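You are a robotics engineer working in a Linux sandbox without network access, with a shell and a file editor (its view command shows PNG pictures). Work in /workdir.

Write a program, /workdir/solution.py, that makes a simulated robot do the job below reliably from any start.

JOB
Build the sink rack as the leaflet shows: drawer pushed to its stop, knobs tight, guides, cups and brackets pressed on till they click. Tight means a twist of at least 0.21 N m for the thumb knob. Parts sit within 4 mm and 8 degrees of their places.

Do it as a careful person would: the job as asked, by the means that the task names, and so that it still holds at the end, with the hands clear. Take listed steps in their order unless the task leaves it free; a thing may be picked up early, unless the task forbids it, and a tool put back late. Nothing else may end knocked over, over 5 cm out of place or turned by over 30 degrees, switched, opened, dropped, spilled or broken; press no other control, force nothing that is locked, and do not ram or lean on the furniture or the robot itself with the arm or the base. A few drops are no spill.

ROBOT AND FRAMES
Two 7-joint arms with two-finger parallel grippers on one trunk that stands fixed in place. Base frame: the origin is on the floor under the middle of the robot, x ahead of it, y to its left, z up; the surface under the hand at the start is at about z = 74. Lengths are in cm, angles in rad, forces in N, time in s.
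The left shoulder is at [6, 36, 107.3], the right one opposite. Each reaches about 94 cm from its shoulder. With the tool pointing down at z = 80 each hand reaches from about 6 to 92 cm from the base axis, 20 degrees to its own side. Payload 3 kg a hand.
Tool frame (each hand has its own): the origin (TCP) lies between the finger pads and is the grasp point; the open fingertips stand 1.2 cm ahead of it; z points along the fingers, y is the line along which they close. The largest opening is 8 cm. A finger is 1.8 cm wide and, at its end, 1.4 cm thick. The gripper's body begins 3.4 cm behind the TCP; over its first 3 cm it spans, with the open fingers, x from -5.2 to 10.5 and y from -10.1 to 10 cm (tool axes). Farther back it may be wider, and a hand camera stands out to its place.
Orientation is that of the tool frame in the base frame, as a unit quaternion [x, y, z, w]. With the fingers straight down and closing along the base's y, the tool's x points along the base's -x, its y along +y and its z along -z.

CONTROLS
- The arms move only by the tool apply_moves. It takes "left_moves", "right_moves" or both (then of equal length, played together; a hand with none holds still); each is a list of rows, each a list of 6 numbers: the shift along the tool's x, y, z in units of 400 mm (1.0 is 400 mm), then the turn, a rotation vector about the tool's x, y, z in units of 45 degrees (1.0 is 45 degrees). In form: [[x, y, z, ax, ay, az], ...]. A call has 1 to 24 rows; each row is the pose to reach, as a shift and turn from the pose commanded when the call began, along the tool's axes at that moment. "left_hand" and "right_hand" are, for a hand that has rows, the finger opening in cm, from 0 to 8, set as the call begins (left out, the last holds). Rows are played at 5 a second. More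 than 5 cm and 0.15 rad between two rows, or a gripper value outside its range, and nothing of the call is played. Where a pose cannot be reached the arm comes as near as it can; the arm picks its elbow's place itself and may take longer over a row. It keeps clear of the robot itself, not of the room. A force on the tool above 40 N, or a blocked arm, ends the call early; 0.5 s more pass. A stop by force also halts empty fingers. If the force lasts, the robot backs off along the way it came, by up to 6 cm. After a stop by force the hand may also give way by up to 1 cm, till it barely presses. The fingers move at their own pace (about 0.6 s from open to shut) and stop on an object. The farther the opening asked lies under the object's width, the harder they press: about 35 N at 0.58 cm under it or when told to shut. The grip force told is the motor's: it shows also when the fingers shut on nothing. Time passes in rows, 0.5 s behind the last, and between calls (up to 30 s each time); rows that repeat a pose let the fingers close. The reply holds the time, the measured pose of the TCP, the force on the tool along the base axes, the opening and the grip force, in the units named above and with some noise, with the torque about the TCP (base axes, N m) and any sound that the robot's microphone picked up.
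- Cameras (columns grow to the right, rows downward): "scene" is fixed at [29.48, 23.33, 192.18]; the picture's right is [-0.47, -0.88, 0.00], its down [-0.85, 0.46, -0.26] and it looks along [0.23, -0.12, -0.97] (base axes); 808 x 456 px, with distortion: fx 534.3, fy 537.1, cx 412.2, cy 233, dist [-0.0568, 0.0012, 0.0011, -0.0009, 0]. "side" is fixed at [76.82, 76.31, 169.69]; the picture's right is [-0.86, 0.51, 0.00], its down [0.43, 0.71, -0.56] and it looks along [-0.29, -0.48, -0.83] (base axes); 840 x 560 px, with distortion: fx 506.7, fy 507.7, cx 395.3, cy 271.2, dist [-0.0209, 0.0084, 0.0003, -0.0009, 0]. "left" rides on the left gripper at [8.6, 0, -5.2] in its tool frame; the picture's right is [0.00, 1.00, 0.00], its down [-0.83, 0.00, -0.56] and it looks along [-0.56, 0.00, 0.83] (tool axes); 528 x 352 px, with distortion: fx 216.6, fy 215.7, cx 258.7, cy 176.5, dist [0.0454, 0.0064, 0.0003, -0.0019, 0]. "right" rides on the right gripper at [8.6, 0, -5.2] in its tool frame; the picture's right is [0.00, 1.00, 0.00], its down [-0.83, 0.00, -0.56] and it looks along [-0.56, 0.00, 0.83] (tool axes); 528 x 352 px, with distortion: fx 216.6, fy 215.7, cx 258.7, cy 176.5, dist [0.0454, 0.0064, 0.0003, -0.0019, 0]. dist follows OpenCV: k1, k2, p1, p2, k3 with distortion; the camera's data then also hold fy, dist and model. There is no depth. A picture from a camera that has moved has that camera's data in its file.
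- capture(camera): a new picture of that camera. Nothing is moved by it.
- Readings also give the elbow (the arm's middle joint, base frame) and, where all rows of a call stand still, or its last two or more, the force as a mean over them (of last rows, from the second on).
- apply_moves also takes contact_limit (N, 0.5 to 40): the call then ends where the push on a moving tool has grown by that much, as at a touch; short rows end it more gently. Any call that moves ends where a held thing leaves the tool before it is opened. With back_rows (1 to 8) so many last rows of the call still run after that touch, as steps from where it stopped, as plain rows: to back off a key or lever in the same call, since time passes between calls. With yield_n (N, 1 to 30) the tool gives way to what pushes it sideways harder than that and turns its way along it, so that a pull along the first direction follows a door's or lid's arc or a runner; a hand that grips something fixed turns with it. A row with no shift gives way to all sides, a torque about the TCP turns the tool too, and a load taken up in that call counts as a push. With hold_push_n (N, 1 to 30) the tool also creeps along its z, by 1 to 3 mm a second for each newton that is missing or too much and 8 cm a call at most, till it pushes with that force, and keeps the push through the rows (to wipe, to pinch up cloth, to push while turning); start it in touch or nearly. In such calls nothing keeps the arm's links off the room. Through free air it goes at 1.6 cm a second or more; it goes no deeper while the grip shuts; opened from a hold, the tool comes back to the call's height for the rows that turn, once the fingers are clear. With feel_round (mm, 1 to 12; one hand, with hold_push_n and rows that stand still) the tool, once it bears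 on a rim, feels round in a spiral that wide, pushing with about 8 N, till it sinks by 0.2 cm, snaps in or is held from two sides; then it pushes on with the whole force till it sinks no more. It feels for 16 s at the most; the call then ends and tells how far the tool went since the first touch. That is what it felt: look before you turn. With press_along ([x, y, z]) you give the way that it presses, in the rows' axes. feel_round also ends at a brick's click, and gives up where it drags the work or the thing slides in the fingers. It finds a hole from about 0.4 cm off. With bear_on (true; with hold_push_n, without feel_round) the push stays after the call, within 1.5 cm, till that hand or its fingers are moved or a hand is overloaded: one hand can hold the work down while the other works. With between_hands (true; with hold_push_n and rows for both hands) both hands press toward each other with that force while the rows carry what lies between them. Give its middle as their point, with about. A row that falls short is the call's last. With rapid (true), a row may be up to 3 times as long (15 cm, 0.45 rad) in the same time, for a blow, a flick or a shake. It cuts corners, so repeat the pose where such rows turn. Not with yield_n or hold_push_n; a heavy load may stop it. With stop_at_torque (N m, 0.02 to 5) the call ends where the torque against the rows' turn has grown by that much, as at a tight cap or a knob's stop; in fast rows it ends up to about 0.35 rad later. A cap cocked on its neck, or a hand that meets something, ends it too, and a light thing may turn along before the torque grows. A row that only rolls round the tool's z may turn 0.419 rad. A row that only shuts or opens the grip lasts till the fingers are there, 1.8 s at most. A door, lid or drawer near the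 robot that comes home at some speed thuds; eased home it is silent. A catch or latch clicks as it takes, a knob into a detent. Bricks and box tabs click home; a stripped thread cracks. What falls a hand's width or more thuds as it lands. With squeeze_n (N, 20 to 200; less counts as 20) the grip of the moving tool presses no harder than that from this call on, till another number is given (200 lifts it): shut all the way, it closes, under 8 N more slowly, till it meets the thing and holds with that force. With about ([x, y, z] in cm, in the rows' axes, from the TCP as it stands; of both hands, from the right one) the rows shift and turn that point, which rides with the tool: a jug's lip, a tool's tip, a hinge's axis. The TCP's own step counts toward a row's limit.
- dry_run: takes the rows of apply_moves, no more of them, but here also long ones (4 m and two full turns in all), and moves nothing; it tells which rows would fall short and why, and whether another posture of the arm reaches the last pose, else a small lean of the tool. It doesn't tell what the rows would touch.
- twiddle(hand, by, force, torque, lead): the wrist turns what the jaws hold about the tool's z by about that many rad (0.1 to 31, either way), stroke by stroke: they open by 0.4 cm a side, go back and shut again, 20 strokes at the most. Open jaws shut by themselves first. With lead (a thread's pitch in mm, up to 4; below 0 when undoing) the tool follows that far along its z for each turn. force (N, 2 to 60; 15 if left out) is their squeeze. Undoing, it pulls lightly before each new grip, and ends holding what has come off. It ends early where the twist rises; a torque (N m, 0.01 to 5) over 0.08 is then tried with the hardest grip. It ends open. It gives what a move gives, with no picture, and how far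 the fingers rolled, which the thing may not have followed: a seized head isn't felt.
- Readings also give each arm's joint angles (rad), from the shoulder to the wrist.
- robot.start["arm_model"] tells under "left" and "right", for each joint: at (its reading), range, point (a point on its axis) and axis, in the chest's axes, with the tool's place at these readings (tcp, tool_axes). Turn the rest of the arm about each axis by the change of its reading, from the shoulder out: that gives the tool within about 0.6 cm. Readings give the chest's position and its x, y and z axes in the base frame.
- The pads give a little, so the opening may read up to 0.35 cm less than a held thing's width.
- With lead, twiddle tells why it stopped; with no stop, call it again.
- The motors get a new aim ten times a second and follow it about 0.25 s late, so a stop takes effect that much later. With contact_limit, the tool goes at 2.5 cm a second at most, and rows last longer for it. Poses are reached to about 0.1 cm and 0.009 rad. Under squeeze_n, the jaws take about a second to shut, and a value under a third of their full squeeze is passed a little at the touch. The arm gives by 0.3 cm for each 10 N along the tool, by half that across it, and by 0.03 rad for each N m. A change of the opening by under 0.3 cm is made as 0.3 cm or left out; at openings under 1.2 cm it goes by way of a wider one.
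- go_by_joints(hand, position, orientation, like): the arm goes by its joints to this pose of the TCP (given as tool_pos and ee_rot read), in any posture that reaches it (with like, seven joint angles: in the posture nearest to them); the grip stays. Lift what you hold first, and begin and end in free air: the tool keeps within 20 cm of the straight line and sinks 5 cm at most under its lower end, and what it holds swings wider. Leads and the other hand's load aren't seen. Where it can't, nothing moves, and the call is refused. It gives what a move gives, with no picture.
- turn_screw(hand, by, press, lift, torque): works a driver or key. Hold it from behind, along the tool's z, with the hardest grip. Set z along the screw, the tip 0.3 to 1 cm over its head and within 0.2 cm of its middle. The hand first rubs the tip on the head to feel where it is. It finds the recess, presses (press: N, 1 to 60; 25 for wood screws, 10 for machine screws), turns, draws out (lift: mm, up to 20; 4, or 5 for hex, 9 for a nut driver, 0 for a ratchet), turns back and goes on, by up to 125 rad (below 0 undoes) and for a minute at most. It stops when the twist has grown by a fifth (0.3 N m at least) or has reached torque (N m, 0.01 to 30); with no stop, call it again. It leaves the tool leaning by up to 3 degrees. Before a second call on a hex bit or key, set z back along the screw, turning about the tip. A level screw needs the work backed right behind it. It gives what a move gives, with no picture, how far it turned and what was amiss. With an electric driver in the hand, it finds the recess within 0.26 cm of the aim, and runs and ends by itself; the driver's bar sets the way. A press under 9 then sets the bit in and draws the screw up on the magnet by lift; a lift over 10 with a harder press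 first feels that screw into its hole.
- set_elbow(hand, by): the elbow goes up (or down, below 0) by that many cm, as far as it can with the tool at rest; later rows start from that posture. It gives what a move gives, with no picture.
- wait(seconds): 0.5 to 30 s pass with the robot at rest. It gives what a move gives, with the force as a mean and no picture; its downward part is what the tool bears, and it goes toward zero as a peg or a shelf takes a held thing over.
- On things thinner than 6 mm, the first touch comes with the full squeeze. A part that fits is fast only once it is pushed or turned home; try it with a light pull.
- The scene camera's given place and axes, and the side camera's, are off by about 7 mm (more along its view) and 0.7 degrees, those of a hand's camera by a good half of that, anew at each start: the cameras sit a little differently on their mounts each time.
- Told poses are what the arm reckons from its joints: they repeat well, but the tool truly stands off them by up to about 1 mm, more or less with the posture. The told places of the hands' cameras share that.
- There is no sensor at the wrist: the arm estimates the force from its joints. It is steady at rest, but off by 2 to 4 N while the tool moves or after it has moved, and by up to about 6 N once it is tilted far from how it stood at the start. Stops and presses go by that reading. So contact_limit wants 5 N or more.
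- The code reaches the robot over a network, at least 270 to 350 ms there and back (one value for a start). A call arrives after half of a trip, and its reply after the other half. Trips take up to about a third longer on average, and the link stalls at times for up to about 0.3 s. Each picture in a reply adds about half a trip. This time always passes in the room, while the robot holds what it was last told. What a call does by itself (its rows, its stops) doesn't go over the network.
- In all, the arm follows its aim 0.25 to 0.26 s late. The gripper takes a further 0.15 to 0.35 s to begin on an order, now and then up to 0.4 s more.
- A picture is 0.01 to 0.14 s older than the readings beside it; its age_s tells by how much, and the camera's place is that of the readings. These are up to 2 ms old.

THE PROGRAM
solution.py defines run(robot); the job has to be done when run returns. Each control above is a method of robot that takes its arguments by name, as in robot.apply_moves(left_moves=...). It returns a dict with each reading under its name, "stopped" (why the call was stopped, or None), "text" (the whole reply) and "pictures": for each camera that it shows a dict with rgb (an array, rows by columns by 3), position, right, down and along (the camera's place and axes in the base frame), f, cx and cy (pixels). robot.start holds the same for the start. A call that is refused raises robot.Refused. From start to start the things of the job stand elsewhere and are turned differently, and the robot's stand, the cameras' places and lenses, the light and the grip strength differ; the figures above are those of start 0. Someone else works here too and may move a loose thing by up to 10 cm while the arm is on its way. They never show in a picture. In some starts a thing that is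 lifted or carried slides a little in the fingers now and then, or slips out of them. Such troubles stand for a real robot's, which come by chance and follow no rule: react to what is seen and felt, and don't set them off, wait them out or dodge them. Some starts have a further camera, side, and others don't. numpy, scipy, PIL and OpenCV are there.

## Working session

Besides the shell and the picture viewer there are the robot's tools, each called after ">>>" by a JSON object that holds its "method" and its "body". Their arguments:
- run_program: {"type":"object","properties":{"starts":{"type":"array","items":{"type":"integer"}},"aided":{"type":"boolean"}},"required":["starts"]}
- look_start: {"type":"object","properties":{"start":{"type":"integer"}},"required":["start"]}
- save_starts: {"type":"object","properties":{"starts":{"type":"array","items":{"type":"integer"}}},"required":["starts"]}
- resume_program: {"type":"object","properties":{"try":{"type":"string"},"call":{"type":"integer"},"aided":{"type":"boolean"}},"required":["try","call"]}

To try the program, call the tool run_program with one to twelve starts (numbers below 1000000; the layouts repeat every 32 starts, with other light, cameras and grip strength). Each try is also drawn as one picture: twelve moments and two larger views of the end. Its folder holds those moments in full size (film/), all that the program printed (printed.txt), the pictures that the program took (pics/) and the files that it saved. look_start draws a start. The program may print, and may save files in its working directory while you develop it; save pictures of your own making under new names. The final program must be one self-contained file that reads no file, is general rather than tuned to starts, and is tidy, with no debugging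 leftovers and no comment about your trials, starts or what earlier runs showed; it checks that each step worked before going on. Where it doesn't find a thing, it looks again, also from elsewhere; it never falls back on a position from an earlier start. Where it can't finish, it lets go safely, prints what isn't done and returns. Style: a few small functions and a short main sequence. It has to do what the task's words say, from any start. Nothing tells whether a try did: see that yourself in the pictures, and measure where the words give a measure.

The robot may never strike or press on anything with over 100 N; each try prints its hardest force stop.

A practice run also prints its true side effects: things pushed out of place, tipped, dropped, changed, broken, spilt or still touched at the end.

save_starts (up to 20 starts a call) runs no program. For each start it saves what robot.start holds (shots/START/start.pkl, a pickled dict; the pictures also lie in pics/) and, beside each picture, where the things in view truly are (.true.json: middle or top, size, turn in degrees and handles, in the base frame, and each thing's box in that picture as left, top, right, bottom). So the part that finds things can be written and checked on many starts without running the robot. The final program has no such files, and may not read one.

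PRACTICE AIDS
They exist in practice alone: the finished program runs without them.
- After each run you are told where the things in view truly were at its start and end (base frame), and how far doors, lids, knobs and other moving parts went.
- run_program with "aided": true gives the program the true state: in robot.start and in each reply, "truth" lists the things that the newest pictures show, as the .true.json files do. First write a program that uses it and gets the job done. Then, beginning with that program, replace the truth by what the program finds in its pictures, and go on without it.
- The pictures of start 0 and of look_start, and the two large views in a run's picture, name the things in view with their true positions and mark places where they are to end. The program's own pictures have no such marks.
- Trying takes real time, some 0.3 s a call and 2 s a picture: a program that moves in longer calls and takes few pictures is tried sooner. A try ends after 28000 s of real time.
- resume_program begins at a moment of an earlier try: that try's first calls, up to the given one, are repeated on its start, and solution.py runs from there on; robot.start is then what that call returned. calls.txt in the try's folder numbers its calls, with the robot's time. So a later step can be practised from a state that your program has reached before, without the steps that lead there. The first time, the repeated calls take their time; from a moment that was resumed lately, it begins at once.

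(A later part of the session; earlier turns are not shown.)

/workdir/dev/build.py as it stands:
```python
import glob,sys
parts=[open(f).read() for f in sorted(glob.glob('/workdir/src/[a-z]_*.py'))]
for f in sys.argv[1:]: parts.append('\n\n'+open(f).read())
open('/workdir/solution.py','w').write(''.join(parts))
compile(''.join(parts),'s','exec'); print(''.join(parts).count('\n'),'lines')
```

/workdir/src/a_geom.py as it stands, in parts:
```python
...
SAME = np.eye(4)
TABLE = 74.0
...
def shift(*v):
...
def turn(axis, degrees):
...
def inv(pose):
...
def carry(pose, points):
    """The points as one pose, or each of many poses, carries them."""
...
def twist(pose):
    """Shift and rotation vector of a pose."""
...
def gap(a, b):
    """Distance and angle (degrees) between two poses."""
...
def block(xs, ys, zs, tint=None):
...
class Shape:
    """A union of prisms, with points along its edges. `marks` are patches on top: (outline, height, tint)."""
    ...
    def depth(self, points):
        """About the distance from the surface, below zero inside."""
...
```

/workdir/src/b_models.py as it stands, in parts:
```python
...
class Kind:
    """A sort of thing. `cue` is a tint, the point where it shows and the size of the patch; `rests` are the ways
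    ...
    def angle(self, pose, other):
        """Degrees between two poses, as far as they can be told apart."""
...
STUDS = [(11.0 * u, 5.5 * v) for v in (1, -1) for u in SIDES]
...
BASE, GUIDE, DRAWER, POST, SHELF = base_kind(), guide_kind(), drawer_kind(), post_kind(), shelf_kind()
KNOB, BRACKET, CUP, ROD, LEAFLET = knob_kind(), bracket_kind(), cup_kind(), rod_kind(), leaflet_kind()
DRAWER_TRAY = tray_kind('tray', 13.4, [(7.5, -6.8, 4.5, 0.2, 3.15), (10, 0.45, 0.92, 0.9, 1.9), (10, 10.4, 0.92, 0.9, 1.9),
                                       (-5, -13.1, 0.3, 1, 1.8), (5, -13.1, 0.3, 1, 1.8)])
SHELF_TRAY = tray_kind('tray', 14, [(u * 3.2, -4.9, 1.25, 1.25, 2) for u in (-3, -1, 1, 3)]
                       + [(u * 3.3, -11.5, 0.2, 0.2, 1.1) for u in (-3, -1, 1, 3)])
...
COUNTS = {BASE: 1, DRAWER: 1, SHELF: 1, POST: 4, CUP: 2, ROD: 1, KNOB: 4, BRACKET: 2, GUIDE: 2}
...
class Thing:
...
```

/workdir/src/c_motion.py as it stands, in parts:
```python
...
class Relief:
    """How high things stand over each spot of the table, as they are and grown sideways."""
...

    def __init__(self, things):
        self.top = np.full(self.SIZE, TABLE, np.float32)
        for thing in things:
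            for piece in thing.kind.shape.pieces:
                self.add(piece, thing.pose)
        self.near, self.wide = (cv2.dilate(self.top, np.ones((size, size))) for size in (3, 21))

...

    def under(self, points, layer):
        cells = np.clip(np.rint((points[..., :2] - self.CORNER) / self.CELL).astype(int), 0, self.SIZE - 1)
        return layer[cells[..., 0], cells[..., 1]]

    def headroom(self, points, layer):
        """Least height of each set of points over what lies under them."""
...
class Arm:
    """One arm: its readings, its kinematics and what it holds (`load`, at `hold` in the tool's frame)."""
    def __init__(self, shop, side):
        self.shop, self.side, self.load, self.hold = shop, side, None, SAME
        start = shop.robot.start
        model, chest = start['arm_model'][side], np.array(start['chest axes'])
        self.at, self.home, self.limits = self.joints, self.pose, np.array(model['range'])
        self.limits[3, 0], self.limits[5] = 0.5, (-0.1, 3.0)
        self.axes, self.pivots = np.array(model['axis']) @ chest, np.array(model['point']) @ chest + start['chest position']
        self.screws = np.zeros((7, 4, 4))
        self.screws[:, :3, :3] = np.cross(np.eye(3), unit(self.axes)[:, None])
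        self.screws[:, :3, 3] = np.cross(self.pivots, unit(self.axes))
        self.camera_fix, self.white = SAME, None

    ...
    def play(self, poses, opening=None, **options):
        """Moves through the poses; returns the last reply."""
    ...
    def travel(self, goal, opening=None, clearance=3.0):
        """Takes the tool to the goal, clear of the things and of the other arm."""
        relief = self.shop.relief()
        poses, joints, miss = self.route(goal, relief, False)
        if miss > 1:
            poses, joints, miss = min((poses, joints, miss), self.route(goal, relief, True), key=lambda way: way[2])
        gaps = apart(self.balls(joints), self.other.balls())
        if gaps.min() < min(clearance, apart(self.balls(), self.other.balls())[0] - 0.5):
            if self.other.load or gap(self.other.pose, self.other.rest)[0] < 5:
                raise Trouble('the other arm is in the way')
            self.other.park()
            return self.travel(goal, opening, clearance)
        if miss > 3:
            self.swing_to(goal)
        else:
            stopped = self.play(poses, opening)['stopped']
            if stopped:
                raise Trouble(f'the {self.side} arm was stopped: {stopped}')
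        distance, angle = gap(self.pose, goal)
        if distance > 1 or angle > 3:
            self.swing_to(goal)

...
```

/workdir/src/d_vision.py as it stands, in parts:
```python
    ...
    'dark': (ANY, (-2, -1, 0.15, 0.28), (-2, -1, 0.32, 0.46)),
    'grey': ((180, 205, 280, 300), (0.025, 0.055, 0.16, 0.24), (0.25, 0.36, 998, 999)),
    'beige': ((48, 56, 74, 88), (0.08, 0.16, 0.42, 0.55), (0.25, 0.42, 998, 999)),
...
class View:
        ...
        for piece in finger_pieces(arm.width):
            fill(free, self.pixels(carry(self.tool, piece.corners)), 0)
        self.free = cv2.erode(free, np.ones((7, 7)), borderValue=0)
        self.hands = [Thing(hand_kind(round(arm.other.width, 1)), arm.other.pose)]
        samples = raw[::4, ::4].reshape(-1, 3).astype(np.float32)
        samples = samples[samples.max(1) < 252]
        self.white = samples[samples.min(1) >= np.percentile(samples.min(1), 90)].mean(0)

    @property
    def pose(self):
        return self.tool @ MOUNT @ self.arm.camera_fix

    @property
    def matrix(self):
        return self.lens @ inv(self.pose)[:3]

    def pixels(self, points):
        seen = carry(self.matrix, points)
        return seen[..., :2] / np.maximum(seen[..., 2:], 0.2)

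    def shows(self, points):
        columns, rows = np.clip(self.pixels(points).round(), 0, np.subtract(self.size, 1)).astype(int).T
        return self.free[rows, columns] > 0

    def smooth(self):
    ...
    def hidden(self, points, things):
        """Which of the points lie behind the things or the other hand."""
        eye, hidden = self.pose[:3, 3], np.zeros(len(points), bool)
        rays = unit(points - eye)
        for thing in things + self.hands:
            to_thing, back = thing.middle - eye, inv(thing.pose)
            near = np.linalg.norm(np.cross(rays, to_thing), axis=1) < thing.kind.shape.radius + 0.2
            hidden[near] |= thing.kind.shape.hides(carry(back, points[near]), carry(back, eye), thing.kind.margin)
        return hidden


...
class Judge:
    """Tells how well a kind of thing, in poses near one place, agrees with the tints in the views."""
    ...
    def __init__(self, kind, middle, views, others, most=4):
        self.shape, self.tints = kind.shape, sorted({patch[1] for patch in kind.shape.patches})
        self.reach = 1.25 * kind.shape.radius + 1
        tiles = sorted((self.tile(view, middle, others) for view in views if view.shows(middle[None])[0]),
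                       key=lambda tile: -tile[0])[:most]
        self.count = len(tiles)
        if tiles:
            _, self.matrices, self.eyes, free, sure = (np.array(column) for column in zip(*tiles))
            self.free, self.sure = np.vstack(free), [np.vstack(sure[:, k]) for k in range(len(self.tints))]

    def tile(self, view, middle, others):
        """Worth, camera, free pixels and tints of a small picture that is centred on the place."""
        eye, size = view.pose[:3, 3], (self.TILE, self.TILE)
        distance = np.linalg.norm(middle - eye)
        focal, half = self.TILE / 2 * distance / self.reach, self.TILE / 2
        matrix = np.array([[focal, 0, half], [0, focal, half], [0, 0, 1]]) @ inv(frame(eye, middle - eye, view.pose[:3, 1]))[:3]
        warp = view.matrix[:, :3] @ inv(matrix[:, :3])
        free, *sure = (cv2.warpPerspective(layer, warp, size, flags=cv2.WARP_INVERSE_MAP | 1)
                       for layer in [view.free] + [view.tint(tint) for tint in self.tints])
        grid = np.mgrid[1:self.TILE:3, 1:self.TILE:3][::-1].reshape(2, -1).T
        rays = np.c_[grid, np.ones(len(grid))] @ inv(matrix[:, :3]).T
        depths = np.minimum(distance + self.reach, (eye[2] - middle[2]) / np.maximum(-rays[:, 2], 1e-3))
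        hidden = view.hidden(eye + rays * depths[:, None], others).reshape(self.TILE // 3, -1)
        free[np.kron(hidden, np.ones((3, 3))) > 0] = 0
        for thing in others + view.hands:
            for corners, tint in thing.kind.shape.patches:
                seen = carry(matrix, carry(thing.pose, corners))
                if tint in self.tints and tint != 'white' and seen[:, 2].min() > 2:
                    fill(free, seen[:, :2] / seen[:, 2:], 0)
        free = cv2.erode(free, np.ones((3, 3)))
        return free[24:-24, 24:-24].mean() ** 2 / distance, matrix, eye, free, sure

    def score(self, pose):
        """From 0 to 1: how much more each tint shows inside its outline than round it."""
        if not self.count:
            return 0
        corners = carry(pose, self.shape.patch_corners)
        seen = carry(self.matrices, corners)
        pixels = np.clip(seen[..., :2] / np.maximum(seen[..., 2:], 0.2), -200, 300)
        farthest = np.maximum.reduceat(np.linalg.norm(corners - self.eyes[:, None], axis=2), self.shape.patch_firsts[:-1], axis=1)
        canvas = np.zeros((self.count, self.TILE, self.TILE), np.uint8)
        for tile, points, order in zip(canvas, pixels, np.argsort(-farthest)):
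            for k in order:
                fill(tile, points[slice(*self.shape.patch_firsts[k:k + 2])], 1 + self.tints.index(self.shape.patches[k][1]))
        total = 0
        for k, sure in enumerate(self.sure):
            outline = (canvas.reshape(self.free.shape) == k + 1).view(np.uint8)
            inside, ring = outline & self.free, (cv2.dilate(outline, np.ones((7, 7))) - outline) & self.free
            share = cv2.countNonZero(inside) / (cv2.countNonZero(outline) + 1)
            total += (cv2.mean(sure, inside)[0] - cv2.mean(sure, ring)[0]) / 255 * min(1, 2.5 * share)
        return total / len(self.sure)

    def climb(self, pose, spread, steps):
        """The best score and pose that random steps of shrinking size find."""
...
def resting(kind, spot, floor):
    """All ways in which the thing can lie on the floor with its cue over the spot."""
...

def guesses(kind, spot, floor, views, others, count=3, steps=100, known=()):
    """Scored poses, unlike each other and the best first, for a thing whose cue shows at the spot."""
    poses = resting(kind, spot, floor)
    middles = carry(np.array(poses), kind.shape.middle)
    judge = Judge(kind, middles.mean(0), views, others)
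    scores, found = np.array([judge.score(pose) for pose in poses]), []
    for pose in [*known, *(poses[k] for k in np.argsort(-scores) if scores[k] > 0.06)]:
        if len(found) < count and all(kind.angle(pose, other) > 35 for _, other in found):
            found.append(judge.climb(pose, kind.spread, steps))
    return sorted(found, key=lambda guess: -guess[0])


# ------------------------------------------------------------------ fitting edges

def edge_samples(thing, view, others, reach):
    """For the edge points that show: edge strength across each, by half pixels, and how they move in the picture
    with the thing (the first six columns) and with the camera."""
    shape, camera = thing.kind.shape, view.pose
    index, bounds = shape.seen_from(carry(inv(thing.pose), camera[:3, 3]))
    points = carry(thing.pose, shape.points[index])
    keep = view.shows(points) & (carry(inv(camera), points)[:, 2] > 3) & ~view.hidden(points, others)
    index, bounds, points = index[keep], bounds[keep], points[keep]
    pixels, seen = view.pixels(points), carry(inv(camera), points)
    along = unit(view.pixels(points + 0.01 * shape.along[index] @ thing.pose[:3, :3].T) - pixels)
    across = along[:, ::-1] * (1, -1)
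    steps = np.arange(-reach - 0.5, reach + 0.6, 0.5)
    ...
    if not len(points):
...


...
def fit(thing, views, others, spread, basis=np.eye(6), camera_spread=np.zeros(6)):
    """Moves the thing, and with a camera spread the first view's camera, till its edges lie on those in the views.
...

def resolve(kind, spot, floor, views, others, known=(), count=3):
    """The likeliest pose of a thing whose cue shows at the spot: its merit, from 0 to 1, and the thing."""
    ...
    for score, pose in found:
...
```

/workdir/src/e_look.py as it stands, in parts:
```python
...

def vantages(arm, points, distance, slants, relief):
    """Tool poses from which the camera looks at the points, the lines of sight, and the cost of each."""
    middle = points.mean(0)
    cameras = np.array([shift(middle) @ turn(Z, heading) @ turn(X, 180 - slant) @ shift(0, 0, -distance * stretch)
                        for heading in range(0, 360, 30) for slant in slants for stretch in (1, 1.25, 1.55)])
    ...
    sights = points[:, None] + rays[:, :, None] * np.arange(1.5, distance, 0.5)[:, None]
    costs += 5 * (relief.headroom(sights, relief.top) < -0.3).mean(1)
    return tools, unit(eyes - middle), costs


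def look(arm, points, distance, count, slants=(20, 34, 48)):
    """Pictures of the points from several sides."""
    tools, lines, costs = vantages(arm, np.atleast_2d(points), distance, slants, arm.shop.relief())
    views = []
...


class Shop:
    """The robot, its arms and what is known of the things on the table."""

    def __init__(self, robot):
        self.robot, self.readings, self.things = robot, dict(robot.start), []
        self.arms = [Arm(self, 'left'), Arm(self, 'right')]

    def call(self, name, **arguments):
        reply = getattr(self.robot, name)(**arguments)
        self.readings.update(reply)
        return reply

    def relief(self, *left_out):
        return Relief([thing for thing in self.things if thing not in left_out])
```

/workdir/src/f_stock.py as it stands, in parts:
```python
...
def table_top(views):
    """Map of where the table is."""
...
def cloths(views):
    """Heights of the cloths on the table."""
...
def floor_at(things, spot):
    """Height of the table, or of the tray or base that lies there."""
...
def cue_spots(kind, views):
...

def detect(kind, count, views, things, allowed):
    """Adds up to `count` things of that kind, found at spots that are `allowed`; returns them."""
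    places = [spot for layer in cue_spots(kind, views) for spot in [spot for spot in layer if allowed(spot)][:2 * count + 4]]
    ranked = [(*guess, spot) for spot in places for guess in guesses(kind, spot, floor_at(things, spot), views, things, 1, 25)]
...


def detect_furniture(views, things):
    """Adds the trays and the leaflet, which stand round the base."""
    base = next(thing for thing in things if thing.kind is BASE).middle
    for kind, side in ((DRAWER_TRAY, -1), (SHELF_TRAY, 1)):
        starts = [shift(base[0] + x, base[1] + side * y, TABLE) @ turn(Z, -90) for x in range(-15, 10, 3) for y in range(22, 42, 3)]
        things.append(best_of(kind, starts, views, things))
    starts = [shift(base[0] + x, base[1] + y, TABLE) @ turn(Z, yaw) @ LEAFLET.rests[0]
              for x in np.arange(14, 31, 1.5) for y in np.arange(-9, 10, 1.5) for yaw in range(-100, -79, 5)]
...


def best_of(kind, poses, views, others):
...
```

View /workdir/v/a.png

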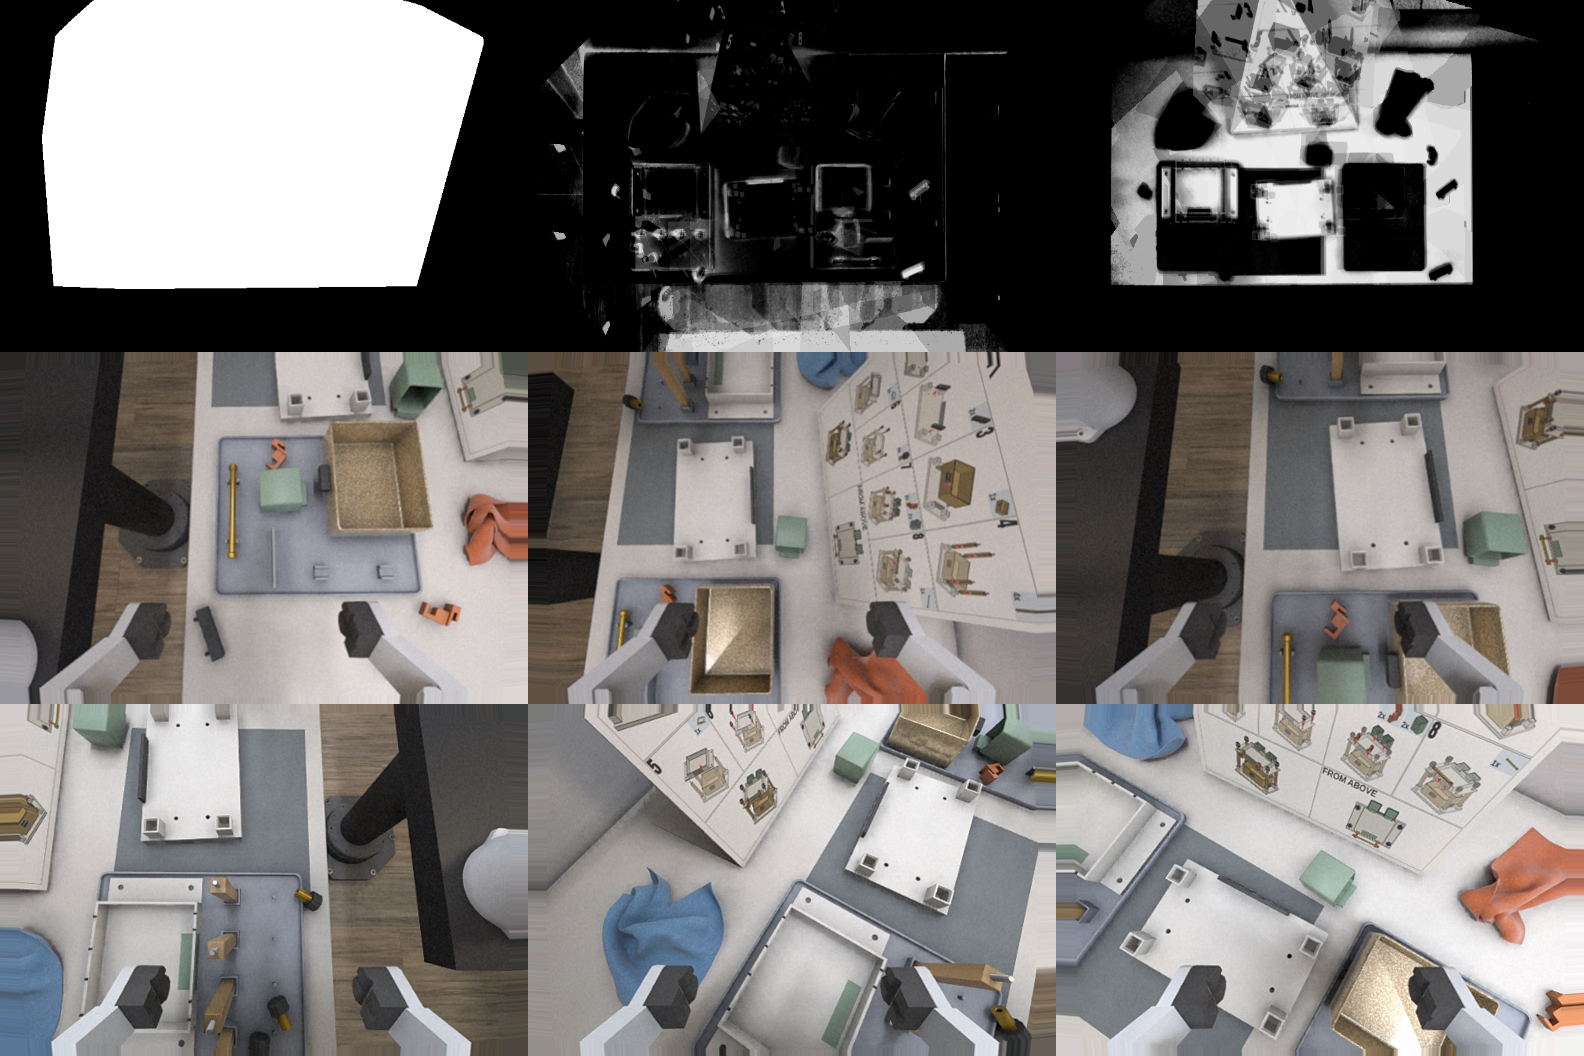

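```bash
cd /workdir; python - <<'E'
p='/workdir/src/f_stock.py'; s=open(p).read()
s=s.replace("[:2 * count + 4]]","[:24]]")
a=s.index("def detect_furniture"); b=s.index("    starts = [shift(base[0] + x, base[1] + y, TABLE) @ turn(Z, yaw)")
s=s[:a]+'''def detect_furniture(views, things):
    """Adds the trays under the drawer and the shelf, and the leaflet behind the base."""
    base, drawer, shelf = (next(thing for thing in things if thing.kind is kind).middle for kind in (BASE, DRAWER, SHELF))
    for kind, on_it in ((DRAWER_TRAY, drawer), (SHELF_TRAY, shelf)):
        starts = [shift(on_it[0] + x, on_it[1] + y, TABLE) @ turn(Z, -90) for x in range(-13, 2, 2) for y in range(-10, 7, 2)]
        things.append(best_of(kind, starts, views, things))
'''+s[b:]
open(p,'w').write(s)
E
cd dev; (python t3.py 0 1 5 8 10 11 > /tmp/o1 2>&1 &  python t3.py 13 16 17 21 26 31 > /tmp/o2 2>&1; wait); cat /tmp/o1 /tmp/o2
```

```text
0 ba0.7, dr0.7, po0.6, po0.6, po0.7, po0.8, sh0.9, ro0.8, gu0.6, gu0.6, kn1.0, kn1.1 BAD, kn0.9, kn1.1 BAD, cu0.6, br0.7
     [] [array([ 54.7, -13.4]), array([53.4, 26.6]), array([80.5, 16.8])] 23
1 ba0.6, dr0.5, po0.4, po0.6, po0.4, po0.4, sh0.3, ro0.4, gu0.5, gu0.6, kn0.5, kn1.1 BAD, kn1.0, kn0.5, cu0.5, br0.4
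     [] [array([ 50.2, -27.4]), array([48.5, 10.3]), array([73. ,  4.7])] 26
5 ba0.3, dr0.7, po0.8, po1.0, po0.8, po0.6, sh0.3, ro0.4, gu0.8 tilt 97/0, gu29.6 BAD, kn0.8, kn0.6 tilt 108/92, kn0.6, kn0.3, cu0.3, br0.0
     [] [array([ 70.1, -32.7]), array([68.1, 13.4]), array([94.1, -0.3])] 26
8 ba0.6, dr0.6, po0.6, po0.4, po6.0 BAD, po0.6, sh0.5, ro2.9 BAD, gu0.3 tilt 62/7, gu1.1 BAD, kn0.6, kn0.7, kn0.7, kn0.7, cu0.9, br0.8
     [] [array([ 65.2, -18.2]), array([63.9, 26.2]), array([91.2, 11.5])] 27
10 ba0.2, dr0.8, po0.5, po0.3, po0.2, po0.7, sh0.5, ro0.8, gu47.2 BAD, gu0.7, kn0.4, kn0.3, kn0.2, kn0.5, cu0.7, br1.5 BAD
     [] [array([ 54.7, -17.8]), array([55.5, 43.5]), array([80.2, 14.1])] 26
11 ba0.7, dr0.6, po0.5, po1.6 BAD, po0.3, po0.4, sh0.2, ro0.9, gu0.6, gu0.8, kn0.3, kn0.2, kn0.3, kn0.8, cu0.8, br0.7
     [] [array([ 60.3, -22.9]), array([58.8, 19.6]), array([87.6,  6.2])] 24
13 ba0.3, dr0.7, po1.0 BAD, po0.7, po0.4, po0.3, sh0.6, ro2.1 BAD, gu17.7 BAD tilt 20/0, gu31.2 BAD tilt 1/90, kn0.4, kn0.5, kn1.0, kn0.5, cu0.6, br0.7
     [] [array([ 55.6, -22.5]), array([55.7, 18.5]), array([81.6,  8.4])] 25
16 ba0.5, dr0.5, po0.6, po0.6, po0.7, po0.7, sh0.7, ro0.6, gu10.9 BAD tilt 65/90, gu0.8 tilt 65/90, kn0.5, kn0.6, kn0.5, kn0.6, cu0.5, br0.5
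     [] [array([ 70.5, -18.4]), array([70.3, 26.6]), array([94.5, 15.2])] 27
17 ba0.5, dr0.9, po0.4, po0.1, po0.4, po0.6, sh0.4, ro1.0 BAD, gu0.9 tilt 88/112, gu1.0 tilt 109/90, kn0.4, kn0.4, kn0.6, kn0.6, cu1.2 BAD, br0.9
     [] [array([ 64.7, -12.5]), array([65.5, 48.4]), array([87.2, 17.7])] 24
21 ba0.1, dr0.4, po0.8, po0.7, po6.2 BAD, po0.3, sh0.2, ro0.4, gu37.0 BAD tilt 7/90, gu34.2 BAD tilt 7/90, kn0.2, kn0.3, kn0.4, kn0.4, cu0.3, br0.5 tilt 61/90
     [] [array([ 70., -18.]), array([69.2, 30.2]), array([96. , 13.3])] 25
26 ba0.7, dr0.6, po0.7, po6.2 BAD, po0.5, po0.4, sh0.4, ro2.8 BAD, gu1.0 BAD tilt 172/6, gu0.6, kn0.3, kn0.4, kn0.3, kn0.5, cu0.7, br0.6
     ['cup'] [array([ 65.1, -32.4]), array([64.3, 13. ]), array([86.9,  0.3])] 24
31 ba0.3, dr0.3, po0.4, po0.6, po0.6, po0.6, sh0.4, ro0.5, gu0.7 tilt 177/3, gu0.4, kn0.6, kn0.5, kn0.9 tilt 44/0, kn0.5, cu0.3, br0.4
     [] [array([ 60.5, -28.2]), array([59. ,  9.7]), array([87. ,  0.7])] 24
```

```bash
cd /workdir; python - <<'E'
p='/workdir/src/d_vision.py'; s=open(p).read()
s=s.replace("'grey': ((180, 205, 280, 300)","'grey': ((208, 228, 290, 310)")
s=s.replace("""        self.count = len(tiles)
        if tiles:
            _, self.matrices, self.eyes, free, sure = (np.array(column) for column in zip(*tiles))
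""","""        self.views = [tile[1] for tile in tiles]
        if tiles:
            self.matrices, self.eyes, free, sure = (np.array(column) for column in list(zip(*tiles))[2:])
""")
s=s.replace("""        tiles = sorted((self.tile(view, middle, others) for view in views if view.shows(middle[None])[0]),
                       key=lambda tile: -tile[0])[:most]
""","""        probes = middle + 0.4 * kind.shape.radius * np.array([X, -X, Y, -Y])
        views = sorted((view for view in views if view.shows(probes).any()), key=lambda view: np.linalg.norm(view.eye - middle))
        tiles = sorted((self.tile(view, middle, others) for view in views[:most + 2]), key=lambda tile: -tile[0])[:most]
""")
s=s.replace("/ distance, matrix, eye, free, sure","/ distance, view, matrix, eye, free, sure")
s=s.replace("Worth, camera, free","Worth, view, camera, free")
s=s.replace("if not self.count:","if not self.views:").replace("np.zeros((self.count, self.TILE","np.zeros((len(self.views), self.TILE")
s=s.replace("""    @property
    def matrix(self):""","""    @property
    def eye(self):
        return self.pose[:3, 3]

    @property
    def matrix(self):""")
s=s.replace("eye, hidden = self.pose[:3, 3],","eye, hidden = self.eye,").replace("eye, size = view.pose[:3, 3],","eye, size = view.eye,")
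s=s.replace("""        return self.free[rows, columns] > 0
""","""        return (self.free[rows, columns] > 0) & (carry(self.matrix, points)[:, 2] > 3)
""")
s=s.replace("keep = view.shows(points) & (carry(inv(camera), points)[:, 2] > 3) & ~view.hidden(points, others)","keep = view.shows(points) & ~view.hidden(points, others)")
a=s.index("def guesses"); b=s.index("# ------------------------------------------------------------------ fitting edges")
s=s[:a]+'''def guesses(kind, spot, floor, views, others, count, steps, known=()):
    """Scored poses, unlike each other and the best first, for a thing whose cue shows at the spot."""
    poses = resting(kind, spot, floor)
    judge = Judge(kind, carry(np.array(poses), kind.shape.middle).mean(0), views, others, 4 if count > 1 else 2)
    scores, starts = np.array([judge.score(pose) for pose in poses]), []
    for pose in [*known, *(poses[k] for k in np.argsort(-scores) if scores[k] > 0.06)]:
        if len(starts) < count and all(kind.angle(pose, other) > 35 for other in starts):
            starts.append(pose)
    return sorted((judge.climb(pose, kind.spread, steps) for pose in starts), key=lambda guess: -guess[0])


'''+s[b:]
a=s.index("def resolve")
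s=s[:a]+'''def merit(thing, views, others, spread=None, **options):
    """Fits the thing to the best of the views and tells, from 0 to 1, how well tints and edges then agree."""
    judge = Judge(thing.kind, thing.middle, views, others)
    if not judge.views:
        return 0
    agreement = fit(thing, judge.views, others, thing.kind.slack if spread is None else spread, **options)
    return np.sqrt(max(judge.score(thing.pose), 0) * agreement)


def resolve(kind, spot, floor, views, others, known=(), count=3):
    """The merit and the likeliest pose of a thing whose cue shows at the spot."""
    found = guesses(kind, spot, floor, views, others, count, 80, known)
    things = [Thing(kind, pose) for score, pose in found if score > 0.7 * found[0][0]]
    return max([(0, None)] + [(merit(thing, views, others), thing.pose) for thing in things], key=lambda entry: entry[0])
'''
open(p,'w').write(s)

p='/workdir/src/f_stock.py'; s=open(p).read()
a=s.index("def detect(")
s=s[:a]+'''def candidates(shop, kind, views, allowed=lambda spot: True):
    """Yields things of that kind that the views seem to show on the table, the likeliest first."""
    places = [spot for layer in cue_spots(kind, views)
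              for spot in [spot for spot in layer if shop.on_table(spot) and allowed(spot)][:20]]
    ranked = [(*guess, spot) for spot in places
              for guess in guesses(kind, spot, floor_at(shop.things, spot), views, shop.things, 1, 20)]
    for score, pose, spot in sorted(ranked, key=lambda entry: -entry[0]):
        middle = Thing(kind, pose).middle
        if score > 0.12 and all(thing.kind.shape.depth(carry(inv(thing.pose), middle[None]))[0] > -0.2 and
                                (thing.kind is not kind or np.linalg.norm(thing.middle - middle) > 2) for thing in shop.things):
            worth, pose = resolve(kind, spot, floor_at(shop.things, spot), views, shop.things, [pose])
            DEBUG and print('  ', kind.name, spot.round(0), round(score, 2), round(worth, 2))
            if worth > DOUBTFUL:
                yield Thing(kind, pose)


def furniture(shop, views):
    """The trays under the drawer and the shelf, and the leaflet behind the base."""
    base, drawer, shelf = (shop.all(kind)[0].middle for kind in (BASE, DRAWER, SHELF))
    starts = {kind: [shift(on_it[0] + x, on_it[1] + y, TABLE) @ turn(Z, -90) for x in range(-13, 2, 2) for y in range(-9, 6, 2)]
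              for kind, on_it in ((DRAWER_TRAY, drawer), (SHELF_TRAY, shelf))}
    starts[LEAFLET] = [shift(base[0] + x, base[1] + y, TABLE) @ turn(Z, yaw) @ LEAFLET.rests[0]
                       for x in np.arange(14, 31, 1.5) for y in np.arange(-9, 10, 1.5) for yaw in range(-105, -74, 6)]
    for kind, poses in starts.items():
        judge = Judge(kind, carry(np.array(poses), kind.shape.middle).mean(0), views, shop.things, 5)
        best = np.argsort([judge.score(pose) for pose in poses])[-3:]
        thing = Thing(kind, max((judge.climb(poses[k], kind.spread / 2, 50) for k in best), key=lambda guess: guess[0])[1])
        fit(thing, judge.views, shop.things, kind.slack * (2, 2, 0.5, 1, 1, 1))
        yield thing


def survey(shop, forward=(50, 76), slants=(10, 22)):
    """Pictures of the whole table."""
    views = []
    for arm, sideways in zip(shop.arms, ((12, 35, 58), (10, -15, -40))):
        for k, y in enumerate(sideways):
            for x in forward[::(-1) ** k]:
                views += look(arm, (x, y, TABLE), 33, 1, slants)
    return views


def calibrate(arm, base):
    """Finds how the hand's camera really sits, from pictures of the base."""
    views = look(arm, carry(base.pose, [(u, v, 2) for u, v in STUDS]), 19, 5, (8, 30, 48))
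    for _ in range(2):
        agreement = fit(base, views, arm.shop.without(base), BASE.slack * (1, 1, 0.6, 0.5, 0.5, 1), camera_spread=CAMERA_SLACK)
    DEBUG and print(arm.side, len(views), round(agreement, 2), (twist(arm.camera_fix) * [1, 1, 1, 57, 57, 57]).round(2), base.middle.round(2))
    return views


def inspect(arm, thing, count=2):
    """Looks closely at a thing and corrects its pose. Returns whether it is there, and the views."""
    shop, kind = arm.shop, thing.kind
    points = carry(thing.pose, kind.shape.points[::len(kind.shape.points) // 14])
    views = look(arm, points, 10 + kind.shape.radius, count, left_out=[thing])
    cue = carry(thing.pose, kind.cue[1])
    worth, pose = resolve(kind, cue, floor_at(shop.without(thing), cue), views, shop.without(thing), [thing.pose], 4)
    DEBUG and print('inspect', kind.name, thing.middle.round(1), len(views), round(worth, 2), pose is None or np.round(gap(pose, thing.pose), 1))
    if worth > SURE:
        thing.pose = pose
    return worth > SURE, views


def gather(shop, kind, views, closely):
    """Adds what the views show of the missing things of that kind."""
    finder = candidates(shop, kind, views)
    while len(shop.all(kind)) < COUNTS[kind] and (thing := next(finder, None)):
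        shop.things.append(thing)
        if closely and not inspect(shop.nearest_arm(thing.middle), thing)[0]:
            shop.things.remove(thing)


def take_stock(shop):
    """Finds all the parts and the things round them, and calibrates the cameras."""
    views = survey(shop)
    shop.table, shop.ground = table_top(views), cloths(views)
    for kind in (BASE, DRAWER, SHELF, POST, CUP):
        gather(shop, kind, views, False)
    shop.things += furniture(shop, views)
    shop.known = True
    for arm in shop.arms[::-1]:
        views += calibrate(arm, shop.all(BASE)[0])
    for thing in shop.things:
        merit(thing, views, shop.without(thing))
    shop.things = shop.without(*shop.all(CUP))
    for kind in (CUP, ROD, BRACKET, KNOB, GUIDE):
        gather(shop, kind, views, True)


DOUBTFUL, SURE = 0.22, 0.35
CAMERA_SLACK = np.repeat([0.25, 0.005], 3)
DEBUG = 0
'''
open(p,'w').write(s)

p='/workdir/src/e_look.py'; s=open(p).read()
s=s.replace("def vantages(arm, points, distance, slants, relief):","def vantages(arm, points, distance, slants, left_out):")
s=s.replace("    middle = points.mean(0)\n","    middle, relief, in_sight = points.mean(0), arm.shop.relief(), arm.shop.relief(*left_out)\n")
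s=s.replace("(relief.headroom(sights, relief.top) < -0.3)","(in_sight.headroom(sights, in_sight.top) < -0.3)")
s=s.replace("slants=(20, 34, 48)):","slants=(20, 34, 48), left_out=()):").replace("slants, arm.shop.relief())","slants, left_out)")
a=s.index("class Shop")
s=s[:a]+'''class Shop:
    """The robot, its arms and what is known of the things on the table."""

    def __init__(self, robot):
        self.robot, self.readings, self.things = robot, dict(robot.start), []
        self.arms = [Arm(self, 'left'), Arm(self, 'right')]
        self.known, self.table, self.ground = False, None, np.full(Relief.SIZE, TABLE, np.float32)

    def call(self, name, **arguments):
        reply = getattr(self.robot, name)(**arguments)
        self.readings.update(reply)
        return reply

    def all(self, kind):
        return [thing for thing in self.things if thing.kind is kind]

    def without(self, *left_out):
        return [thing for thing in self.things if thing not in left_out]

    def relief(self, *left_out):
        return Relief(self.without(*left_out) if self.known else [UNSEEN], self.ground)

    def on_table(self, spot):
        return Relief.under(spot + 1.5 * X, self.table) > 0

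    def nearest_arm(self, point):
        return min(self.arms, key=lambda arm: np.linalg.norm(arm.pivots[0] - point))
'''
open(p,'w').write(s)
p='/workdir/src/c_motion.py'; s=open(p).read()
s=s.replace("""    def __init__(self, things):
        self.top = np.full(self.SIZE, TABLE, np.float32)
""","""    def __init__(self, things, ground):
        self.top = ground.astype(np.float32)
""")
s=s.replace("""    def under(self, points, layer):
        cells = np.clip(np.rint((points[..., :2] - self.CORNER) / self.CELL).astype(int), 0, self.SIZE - 1)
""","""    @classmethod
    def under(cls, points, layer):
        cells = np.clip(np.rint((points[..., :2] - cls.CORNER) / cls.CELL).astype(int), 0, cls.SIZE - 1)
""")
s=s.replace("stopped = self.play(poses, opening)['stopped']","stopped = self.play(poses + poses[-1:], opening)['stopped']")
s=s.replace("self.camera_fix, self.white = SAME, None","self.camera_fix = SAME")
open(p,'w').write(s)
p='/workdir/src/b_models.py'; s=open(p).read()
s+='''

UNSEEN = Thing(Kind('room that may be taken', Shape([block((25, 110), (-70, 85), (0, 15), 'white'),
                                                     block((76, 110), (-35, 50), (0, 26))], pitch=99)), shift(0, 0, TABLE))
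'''
open(p,'w').write(s)
E
cat > dev/hooks.py <<'E'
import os,pickle,time,builtins,traceback
START=int(os.getcwd().split('start')[-1]) if 'start' in os.getcwd() else -1
_log=open('log.txt','w'); _states=[]; _shop=[]
DEBUG=1
KINDS={k:v for k,v in list(globals().items()) if isinstance(v,Kind)}; KNAME={v:k for k,v in KINDS.items()}
def print(*a):
    t=_shop[0].readings['clock'] if _shop else 0
    builtins.print('%4.0f'%t,*a,file=_log,flush=True)
def say(*a): print(*a); builtins.print(*a)
def state_of(shop):
    pack=lambda t:(KNAME[t.kind],t.pose.copy(),getattr(t,'done',False))
    return dict(clock=shop.readings['clock'],calls=shop.ncalls,things=[pack(t) for t in shop.things],
      arms={a.side:dict(pose=a.pose,width=a.width,fix=a.camera_fix,hold=a.hold,load=a.load and pack(a.load),joints=a.joints) for a in shop.arms})
_init,_call,_capture=Shop.__init__,Shop.call,capture
def _i(self,robot): _init(self,robot); self.ncalls=0; _shop[:]=[self]
def _c(self,name,**kw):
    r=_call(self,name,**kw); self.ncalls+=1
    if r.get('stopped') and 'contact_limit' not in kw: print('STOP',self.ncalls,r['stopped'])
    return r
Shop.__init__,Shop.call=_i,_c
def capture(arm):
    v=_capture(arm); s=state_of(arm.shop); s['side']=arm.side; _states.append(s); v.number=arm.shop.ncalls
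    with open('states.pkl','ab') as f: pickle.dump(s,f)
    return v
def snapshot(shop,name='end'):
    s=state_of(shop); s.update(table=shop.table,ground=shop.ground.astype(np.float16)); pickle.dump(s,open(name+'.pkl','wb'))
E
cat > dev/m_stock.py <<'E'
def run(robot):
    shop=Shop(robot); t=time.process_time()
    try: take_stock(shop)
    except Exception: say(traceback.format_exc())
    snapshot(shop); say([k.name for k,n in COUNTS.items() if len(shop.all(k))!=n],round(time.process_time()-t))
E
python dev/build.py dev/hooks.py dev/m_stock.py
```

```text
1279 lines
```

>>> {"method": "run_program", "body": {"starts": [0,5,13,21,26,31]}}

```text
start 0: the program ran to its end; ended at 262 s after 110 calls; force stops 0; side effects: none; picture: runs/012_start0/film.png
truly, at the start (base frame, cm): rack base middle [57.7, 16.5, 75.9], turned -87.0 degrees; rack drawer middle [62.7, -9.0, 77.4], turned -90.0 degrees; rack post middle [50.3, 57.6, 81.4], turned -90.0 degrees; rack post middle [50.3, 51.2, 81.4], turned -90.0 degrees; rack post middle [50.3, 44.8, 81.4], turned -90.0 degrees; rack post middle [50.3, 38.4, 81.4], turned -90.0 degrees; rack shelf middle [62.3, 48.0, 76.0], turned -90.0 degrees; rag rod middle [42.2, -13.0, 75.7], turned -90.0 degrees; drawer guide middle [63.2, -34.2, 74.5], turned 34.0 degrees; drawer guide middle [38.5, -31.9, 74.5], turned 21.0 degrees; thumb knob middle [62.3, 65.5, 75.4], turned 144.0 degrees; thumb knob middle [46.0, 59.4, 75.9], turned -95.0 degrees; thumb knob middle [42.9, 54.7, 75.8], turned -156.0 degrees; thumb knob middle [38.7, 38.6, 75.8], turned 159.0 degrees; brush cup middle [73.3, 8.1, 76.4], turned -6.0 degrees; rail bracket middle [49.1, -3.5, 75.2], turned -130.0 degrees
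truly, at the end (base frame, cm): rack base middle [57.7, 16.5, 75.9], turned -87.0 degrees; rack drawer middle [61.0, -11.5, 77.4], turned -90.0 degrees; rack post middle [50.3, 57.6, 81.4], turned -90.0 degrees; rack post middle [50.3, 51.2, 81.4], turned -90.0 degrees; rack post middle [50.3, 44.8, 81.4], turned -90.0 degrees; rack post middle [50.3, 38.4, 81.4], turned -90.0 degrees; rack shelf middle [62.3, 48.0, 76.0], turned -90.0 degrees; rag rod middle [42.2, -13.0, 75.7], turned -90.0 degrees; drawer guide middle [63.2, -34.2, 74.5], turned 34.0 degrees; drawer guide middle [38.5, -31.9, 74.5], turned 21.0 degrees; thumb knob middle [62.3, 65.5, 75.4], turned 144.0 degrees; thumb knob middle [46.0, 59.4, 75.9], turned -95.0 degrees; thumb knob middle [42.9, 54.7, 75.8], turned -156.0 degrees; thumb knob middle [38.7, 38.6, 75.8], turned 159.0 degrees; brush cup middle [73.3, 8.1, 76.4], turned -6.0 degrees; rail bracket middle [49.1, -3.5, 75.2], turned -130.0 degrees
[] 23

start 5: the program ran to its end; ended at 225 s after 96 calls; force stops 0; side effects: none; picture: runs/012_start5/film.png
truly, at the start (base frame, cm): rack base middle [70.7, -4.1, 75.9], turned -83.0 degrees; rack drawer middle [77.7, -29.0, 77.4], turned -90.0 degrees; rack post middle [63.0, 35.7, 81.4], turned -90.0 degrees; rack post middle [62.9, 29.3, 81.4], turned -90.0 degrees; rack post middle [62.9, 22.9, 81.4], turned -90.0 degrees; rack post middle [62.9, 16.5, 81.4], turned -90.0 degrees; rack shelf middle [74.9, 26.1, 76.0], turned -90.0 degrees; rag rod middle [60.5, -39.4, 75.5], turned 65.0 degrees; drawer guide middle [81.2, -45.5, 75.8], turned -90.0 degrees; drawer guide middle [51.9, -37.5, 74.5], turned 179.0 degrees; thumb knob middle [71.3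, 45.8, 75.4], turned 84.0 degrees; thumb knob middle [53.0, 28.4, 75.9], turned -25.0 degrees; thumb knob middle [59.8, 41.5, 75.4], turned 88.0 degrees; thumb knob middle [53.6, -2.7, 75.4], turned 152.0 degrees; brush cup middle [53.9, -12.8, 76.4], turned 29.0 degrees; rail bracket middle [52.6, -46.1, 74.8], turned -88.0 degrees
truly, at the end (base frame, cm): rack base middle [70.7, -4.1, 75.9], turned -83.0 degrees; rack drawer middle [77.7, -29.0, 77.4], turned -90.0 degrees; rack post middle [63.0, 35.7, 81.4], turned -90.0 degrees; rack post middle [62.9, 29.3, 81.4], turned -90.0 degrees; rack post middle [62.9, 22.9, 81.4], turned -90.0 degrees; rack post middle [62.9, 16.5, 81.4], turned -90.0 degrees; rack shelf middle [74.9, 26.1, 76.0], turned -90.0 degrees; rag rod middle [60.5, -39.4, 75.5], turned 65.0 degrees; drawer guide middle [81.2, -45.5, 75.8], turned -90.0 degrees; drawer guide middle [51.9, -37.5, 74.5], turned 179.0 degrees; thumb knob middle [71.3, 45.8, 75.4], turned 84.0 degrees; thumb knob middle [53.0, 28.4, 75.9], turned -25.0 degrees; thumb knob middle [59.8, 41.5, 75.4], turned 88.0 degrees; thumb knob middle [53.6, -2.7, 75.4], turned 152.0 degrees; brush cup middle [53.9, -12.8, 76.4], turned 29.0 degrees; rail bracket middle [52.6, -46.1, 74.8], turned -88.0 degrees
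['bracket'] 24

start 13: the program ran to its end; ended at 284 s after 114 calls; force stops 0; side effects: none; picture: runs/012_start13/film.png
truly, at the start (base frame, cm): rack base middle [58.3, 5.4, 75.9], turned -88.0 degrees; rack drawer middle [62.7, -19.0, 77.4], turned -90.0 degrees; rack post middle [51.8, 47.6, 81.4], turned -88.0 degrees; rack post middle [52.0, 41.2, 81.4], turned -88.0 degrees; rack post middle [52.2, 34.8, 81.4], turned -88.0 degrees; rack post middle [52.4, 28.4, 81.4], turned -88.0 degrees; rack shelf middle [64.1, 38.3, 76.0], turned -88.0 degrees; rag rod middle [50.2, -41.3, 74.7], turned 165.0 degrees; drawer guide middle [49.8, -10.9, 75.8], turned -75.0 degrees; drawer guide middle [42.8, -32.0, 74.9], turned -34.0 degrees; thumb knob middle [42.0, 47.0, 75.9], turned 16.0 degrees; thumb knob middle [37.5, 39.7, 75.4], turned 155.0 degrees; thumb knob middle [48.0, 52.2, 75.7], turned 124.0 degrees; thumb knob middle [40.9, 8.9, 75.4], turned -134.0 degrees; brush cup middle [69.3, -41.9, 76.4], turned -113.0 degrees; rail bracket middle [42.3, -10.8, 75.6], turned -90.0 degrees
truly, at the end (base frame, cm): rack base middle [58.3, 5.4, 75.9], turned -88.0 degrees; rack drawer middle [62.7, -19.0, 77.4], turned -90.0 degrees; rack post middle [51.8, 47.6, 81.4], turned -88.0 degrees; rack post middle [52.0, 41.2, 81.4], turned -88.0 degrees; rack post middle [52.2, 34.8, 81.4], turned -88.0 degrees; rack post middle [52.4, 28.4, 81.4], turned -88.0 degrees; rack shelf middle [64.1, 38.3, 76.0], turned -88.0 degrees; rag rod middle [50.2, -41.3, 74.7], turned 165.0 degrees; drawer guide middle [49.8, -10.9, 75.8], turned -75.0 degrees; drawer guide middle [44.5, -29.5, 74.9], turned -96.0 degrees; thumb knob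 middle [42.0, 47.0, 75.9], turned 16.0 degrees; thumb knob middle [37.5, 39.7, 75.4], turned 155.0 degrees; thumb knob middle [48.0, 52.2, 75.7], turned 124.0 degrees; thumb knob middle [40.9, 8.9, 75.4], turned -134.0 degrees; brush cup middle [69.3, -41.9, 76.4], turned -113.0 degrees; rail bracket middle [42.3, -10.8, 75.6], turned -90.0 degrees
['rod', 'guide'] 27

start 21: the program ran to its end; ended at 232 s after 98 calls; force stops 0; side effects: none; picture: runs/012_start21/film.png
truly, at the start (base frame, cm): rack base middle [74.6, 9.8, 75.9], turned -89.0 degrees; rack drawer middle [77.7, -14.0, 77.4], turned -90.0 degrees; rack post middle [65.3, 52.6, 81.4], turned -90.0 degrees; rack post middle [65.3, 46.2, 81.4], turned -90.0 degrees; rack post middle [65.3, 39.8, 81.4], turned -90.0 degrees; rack post middle [65.3, 33.4, 81.4], turned -90.0 degrees; rack shelf middle [77.3, 43.0, 76.0], turned -90.0 degrees; rag rod middle [57.2, -18.0, 75.7], turned -90.0 degrees; drawer guide middle [61.7, -38.4, 74.5], turned -24.0 degrees; drawer guide middle [83.2, -38.5, 74.5], turned -123.0 degrees; thumb knob middle [52.0, 41.9, 75.4], turned 150.0 degrees; thumb knob middle [60.3, 66.2, 75.4], turned -104.0 degrees; thumb knob middle [89.2, 25.0, 75.4], turned 90.0 degrees; thumb knob middle [60.1, 22.2, 75.4], turned -106.0 degrees; brush cup middle [89.9, 10.9, 76.4], turned -95.0 degrees; rail bracket middle [74.1, -36.9, 74.8], turned 157.0 degrees
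truly, at the end (base frame, cm): rack base middle [74.6, 9.8, 75.9], turned -89.0 degrees; rack drawer middle [77.7, -14.0, 77.4], turned -90.0 degrees; rack post middle [65.3, 52.6, 81.4], turned -90.0 degrees; rack post middle [65.3, 46.2, 81.4], turned -90.0 degrees; rack post middle [65.3, 39.8, 81.4], turned -90.0 degrees; rack post middle [65.3, 33.4, 81.4], turned -90.0 degrees; rack shelf middle [77.3, 43.0, 76.0], turned -90.0 degrees; rag rod middle [57.2, -18.0, 75.7], turned -90.0 degrees; drawer guide middle [61.7, -38.4, 74.5], turned -24.0 degrees; drawer guide middle [83.2, -38.5, 74.5], turned -123.0 degrees; thumb knob middle [52.0, 41.9, 75.4], turned 150.0 degrees; thumb knob middle [60.3, 66.2, 75.4], turned -104.0 degrees; thumb knob middle [89.2, 25.0, 75.4], turned 90.0 degrees; thumb knob middle [60.1, 22.2, 75.4], turned -106.0 degrees; brush cup middle [89.9, 10.9, 76.4], turned -95.0 degrees; rail bracket middle [74.1, -36.9, 74.8], turned 157.0 degrees
[] 21

start 26: the program ran to its end; ended at 219 s after 92 calls; force stops 0; side effects: none; picture: runs/012_start26/film.png
truly, at the start (base frame, cm): rack base middle [70.4, -2.1, 75.9], turned -88.0 degrees; rack drawer middle [72.7, -29.0, 77.4], turned -90.0 degrees; rack post middle [60.3, 37.6, 81.4], turned -90.0 degrees; rack post middle [60.3, 31.2, 81.4], turned -90.0 degrees; rack post middle [60.3, 24.8, 81.4], turned -90.0 degrees; rack post middle [60.3, 18.4, 81.4], turned -90.0 degrees; rack shelf middle [72.3, 28.0, 76.0], turned -90.0 degrees; rag rod middle [58.6, -48.1, 75.4], turned -55.0 degrees; drawer guide middle [48.8, -34.6, 75.6], turned 61.0 degrees; drawer guide middle [79.8, -50.6, 74.5], turned 111.0 degrees; thumb knob middle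 [65.7, 49.9, 75.4], turned 151.0 degrees; thumb knob middle [46.1, 30.4, 75.4], turned 164.0 degrees; thumb knob middle [52.1, 30.2, 75.8], turned -154.0 degrees; thumb knob middle [53.2, 8.0, 75.4], turned 19.0 degrees; brush cup middle [58.5, -24.4, 76.8], turned 176.0 degrees; rail bracket middle [69.8, -17.9, 75.4], turned 90.0 degrees
truly, at the end (base frame, cm): rack base middle [70.4, -2.1, 75.9], turned -88.0 degrees; rack drawer middle [72.7, -29.0, 77.4], turned -90.0 degrees; rack post middle [60.3, 37.6, 81.4], turned -90.0 degrees; rack post middle [60.3, 31.2, 81.4], turned -90.0 degrees; rack post middle [60.3, 24.8, 81.4], turned -90.0 degrees; rack post middle [60.3, 18.4, 81.4], turned -90.0 degrees; rack shelf middle [72.3, 28.0, 76.0], turned -90.0 degrees; rag rod middle [58.6, -48.1, 75.4], turned -55.0 degrees; drawer guide middle [48.8, -34.6, 75.6], turned 61.0 degrees; drawer guide middle [79.8, -50.6, 74.5], turned 111.0 degrees; thumb knob middle [65.7, 49.9, 75.4], turned 151.0 degrees; thumb knob middle [46.1, 30.4, 75.4], turned 164.0 degrees; thumb knob middle [52.1, 30.2, 75.8], turned -154.0 degrees; thumb knob middle [53.2, 8.0, 75.4], turned 19.0 degrees; brush cup middle [58.5, -24.4, 76.8], turned 176.0 degrees; rail bracket middle [69.8, -17.9, 75.4], turned 90.0 degrees
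['cup', 'rod'] 20

start 31: the program ran to its end; ended at 242 s after 99 calls; force stops 0; side effects: none; picture: runs/012_start31/film.png
truly, at the start (base frame, cm): rack base middle [62.6, 1.7, 75.9], turned -93.0 degrees; rack drawer middle [64.5, -23.4, 77.4], turned 92.0 degrees; rack post middle [54.4, 41.5, 81.4], turned -94.0 degrees; rack post middle [53.9, 35.2, 81.4], turned -94.0 degrees; rack post middle [53.4, 28.8, 81.4], turned -94.0 degrees; rack post middle [52.9, 22.4, 81.4], turned -94.0 degrees; rack shelf middle [65.6, 31.0, 76.0], turned -94.0 degrees; rag rod middle [46.1, -17.1, 75.6], turned -80.0 degrees; drawer guide middle [76.2, -38.0, 75.7], turned 41.0 degrees; drawer guide middle [41.7, -30.6, 74.5], turned -174.0 degrees; thumb knob middle [48.6, 51.0, 75.4], turned 102.0 degrees; thumb knob middle [45.9, 36.0, 75.8], turned 5.0 degrees; thumb knob middle [46.9, 29.3, 76.3], turned -94.0 degrees; thumb knob middle [43.6, 6.7, 75.4], turned 178.0 degrees; brush cup middle [78.4, 6.4, 76.4], turned -63.0 degrees; rail bracket middle [79.4, -1.5, 74.8], turned 170.0 degrees
truly, at the end (base frame, cm): rack base middle [62.6, 1.7, 75.9], turned -93.0 degrees; rack drawer middle [64.5, -23.4, 77.4], turned 92.0 degrees; rack post middle [54.4, 41.5, 81.4], turned -94.0 degrees; rack post middle [53.9, 35.2, 81.4], turned -94.0 degrees; rack post middle [53.4, 28.8, 81.4], turned -94.0 degrees; rack post middle [52.9, 22.4, 81.4], turned -94.0 degrees; rack shelf middle [65.6, 31.0, 76.0], turned -94.0 degrees; rag rod middle [46.1, -17.1, 75.6], turned -80.0 degrees; drawer guide middle [76.2, -38.0, 75.7], turned 41.0 degrees; drawer guide middle [41.7, -30.6, 74.5], turned -174.0 degrees; thumb knob middle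 [48.6, 51.0, 75.4], turned 102.0 degrees; thumb knob middle [45.9, 36.0, 75.8], turned 5.0 degrees; thumb knob middle [46.9, 29.3, 76.3], turned -94.0 degrees; thumb knob middle [43.6, 6.7, 75.4], turned 178.0 degrees; brush cup middle [78.4, 6.4, 76.4], turned -63.0 degrees; rail bracket middle [79.4, -1.5, 74.8], turned 170.0 degrees
['knob'] 21
```

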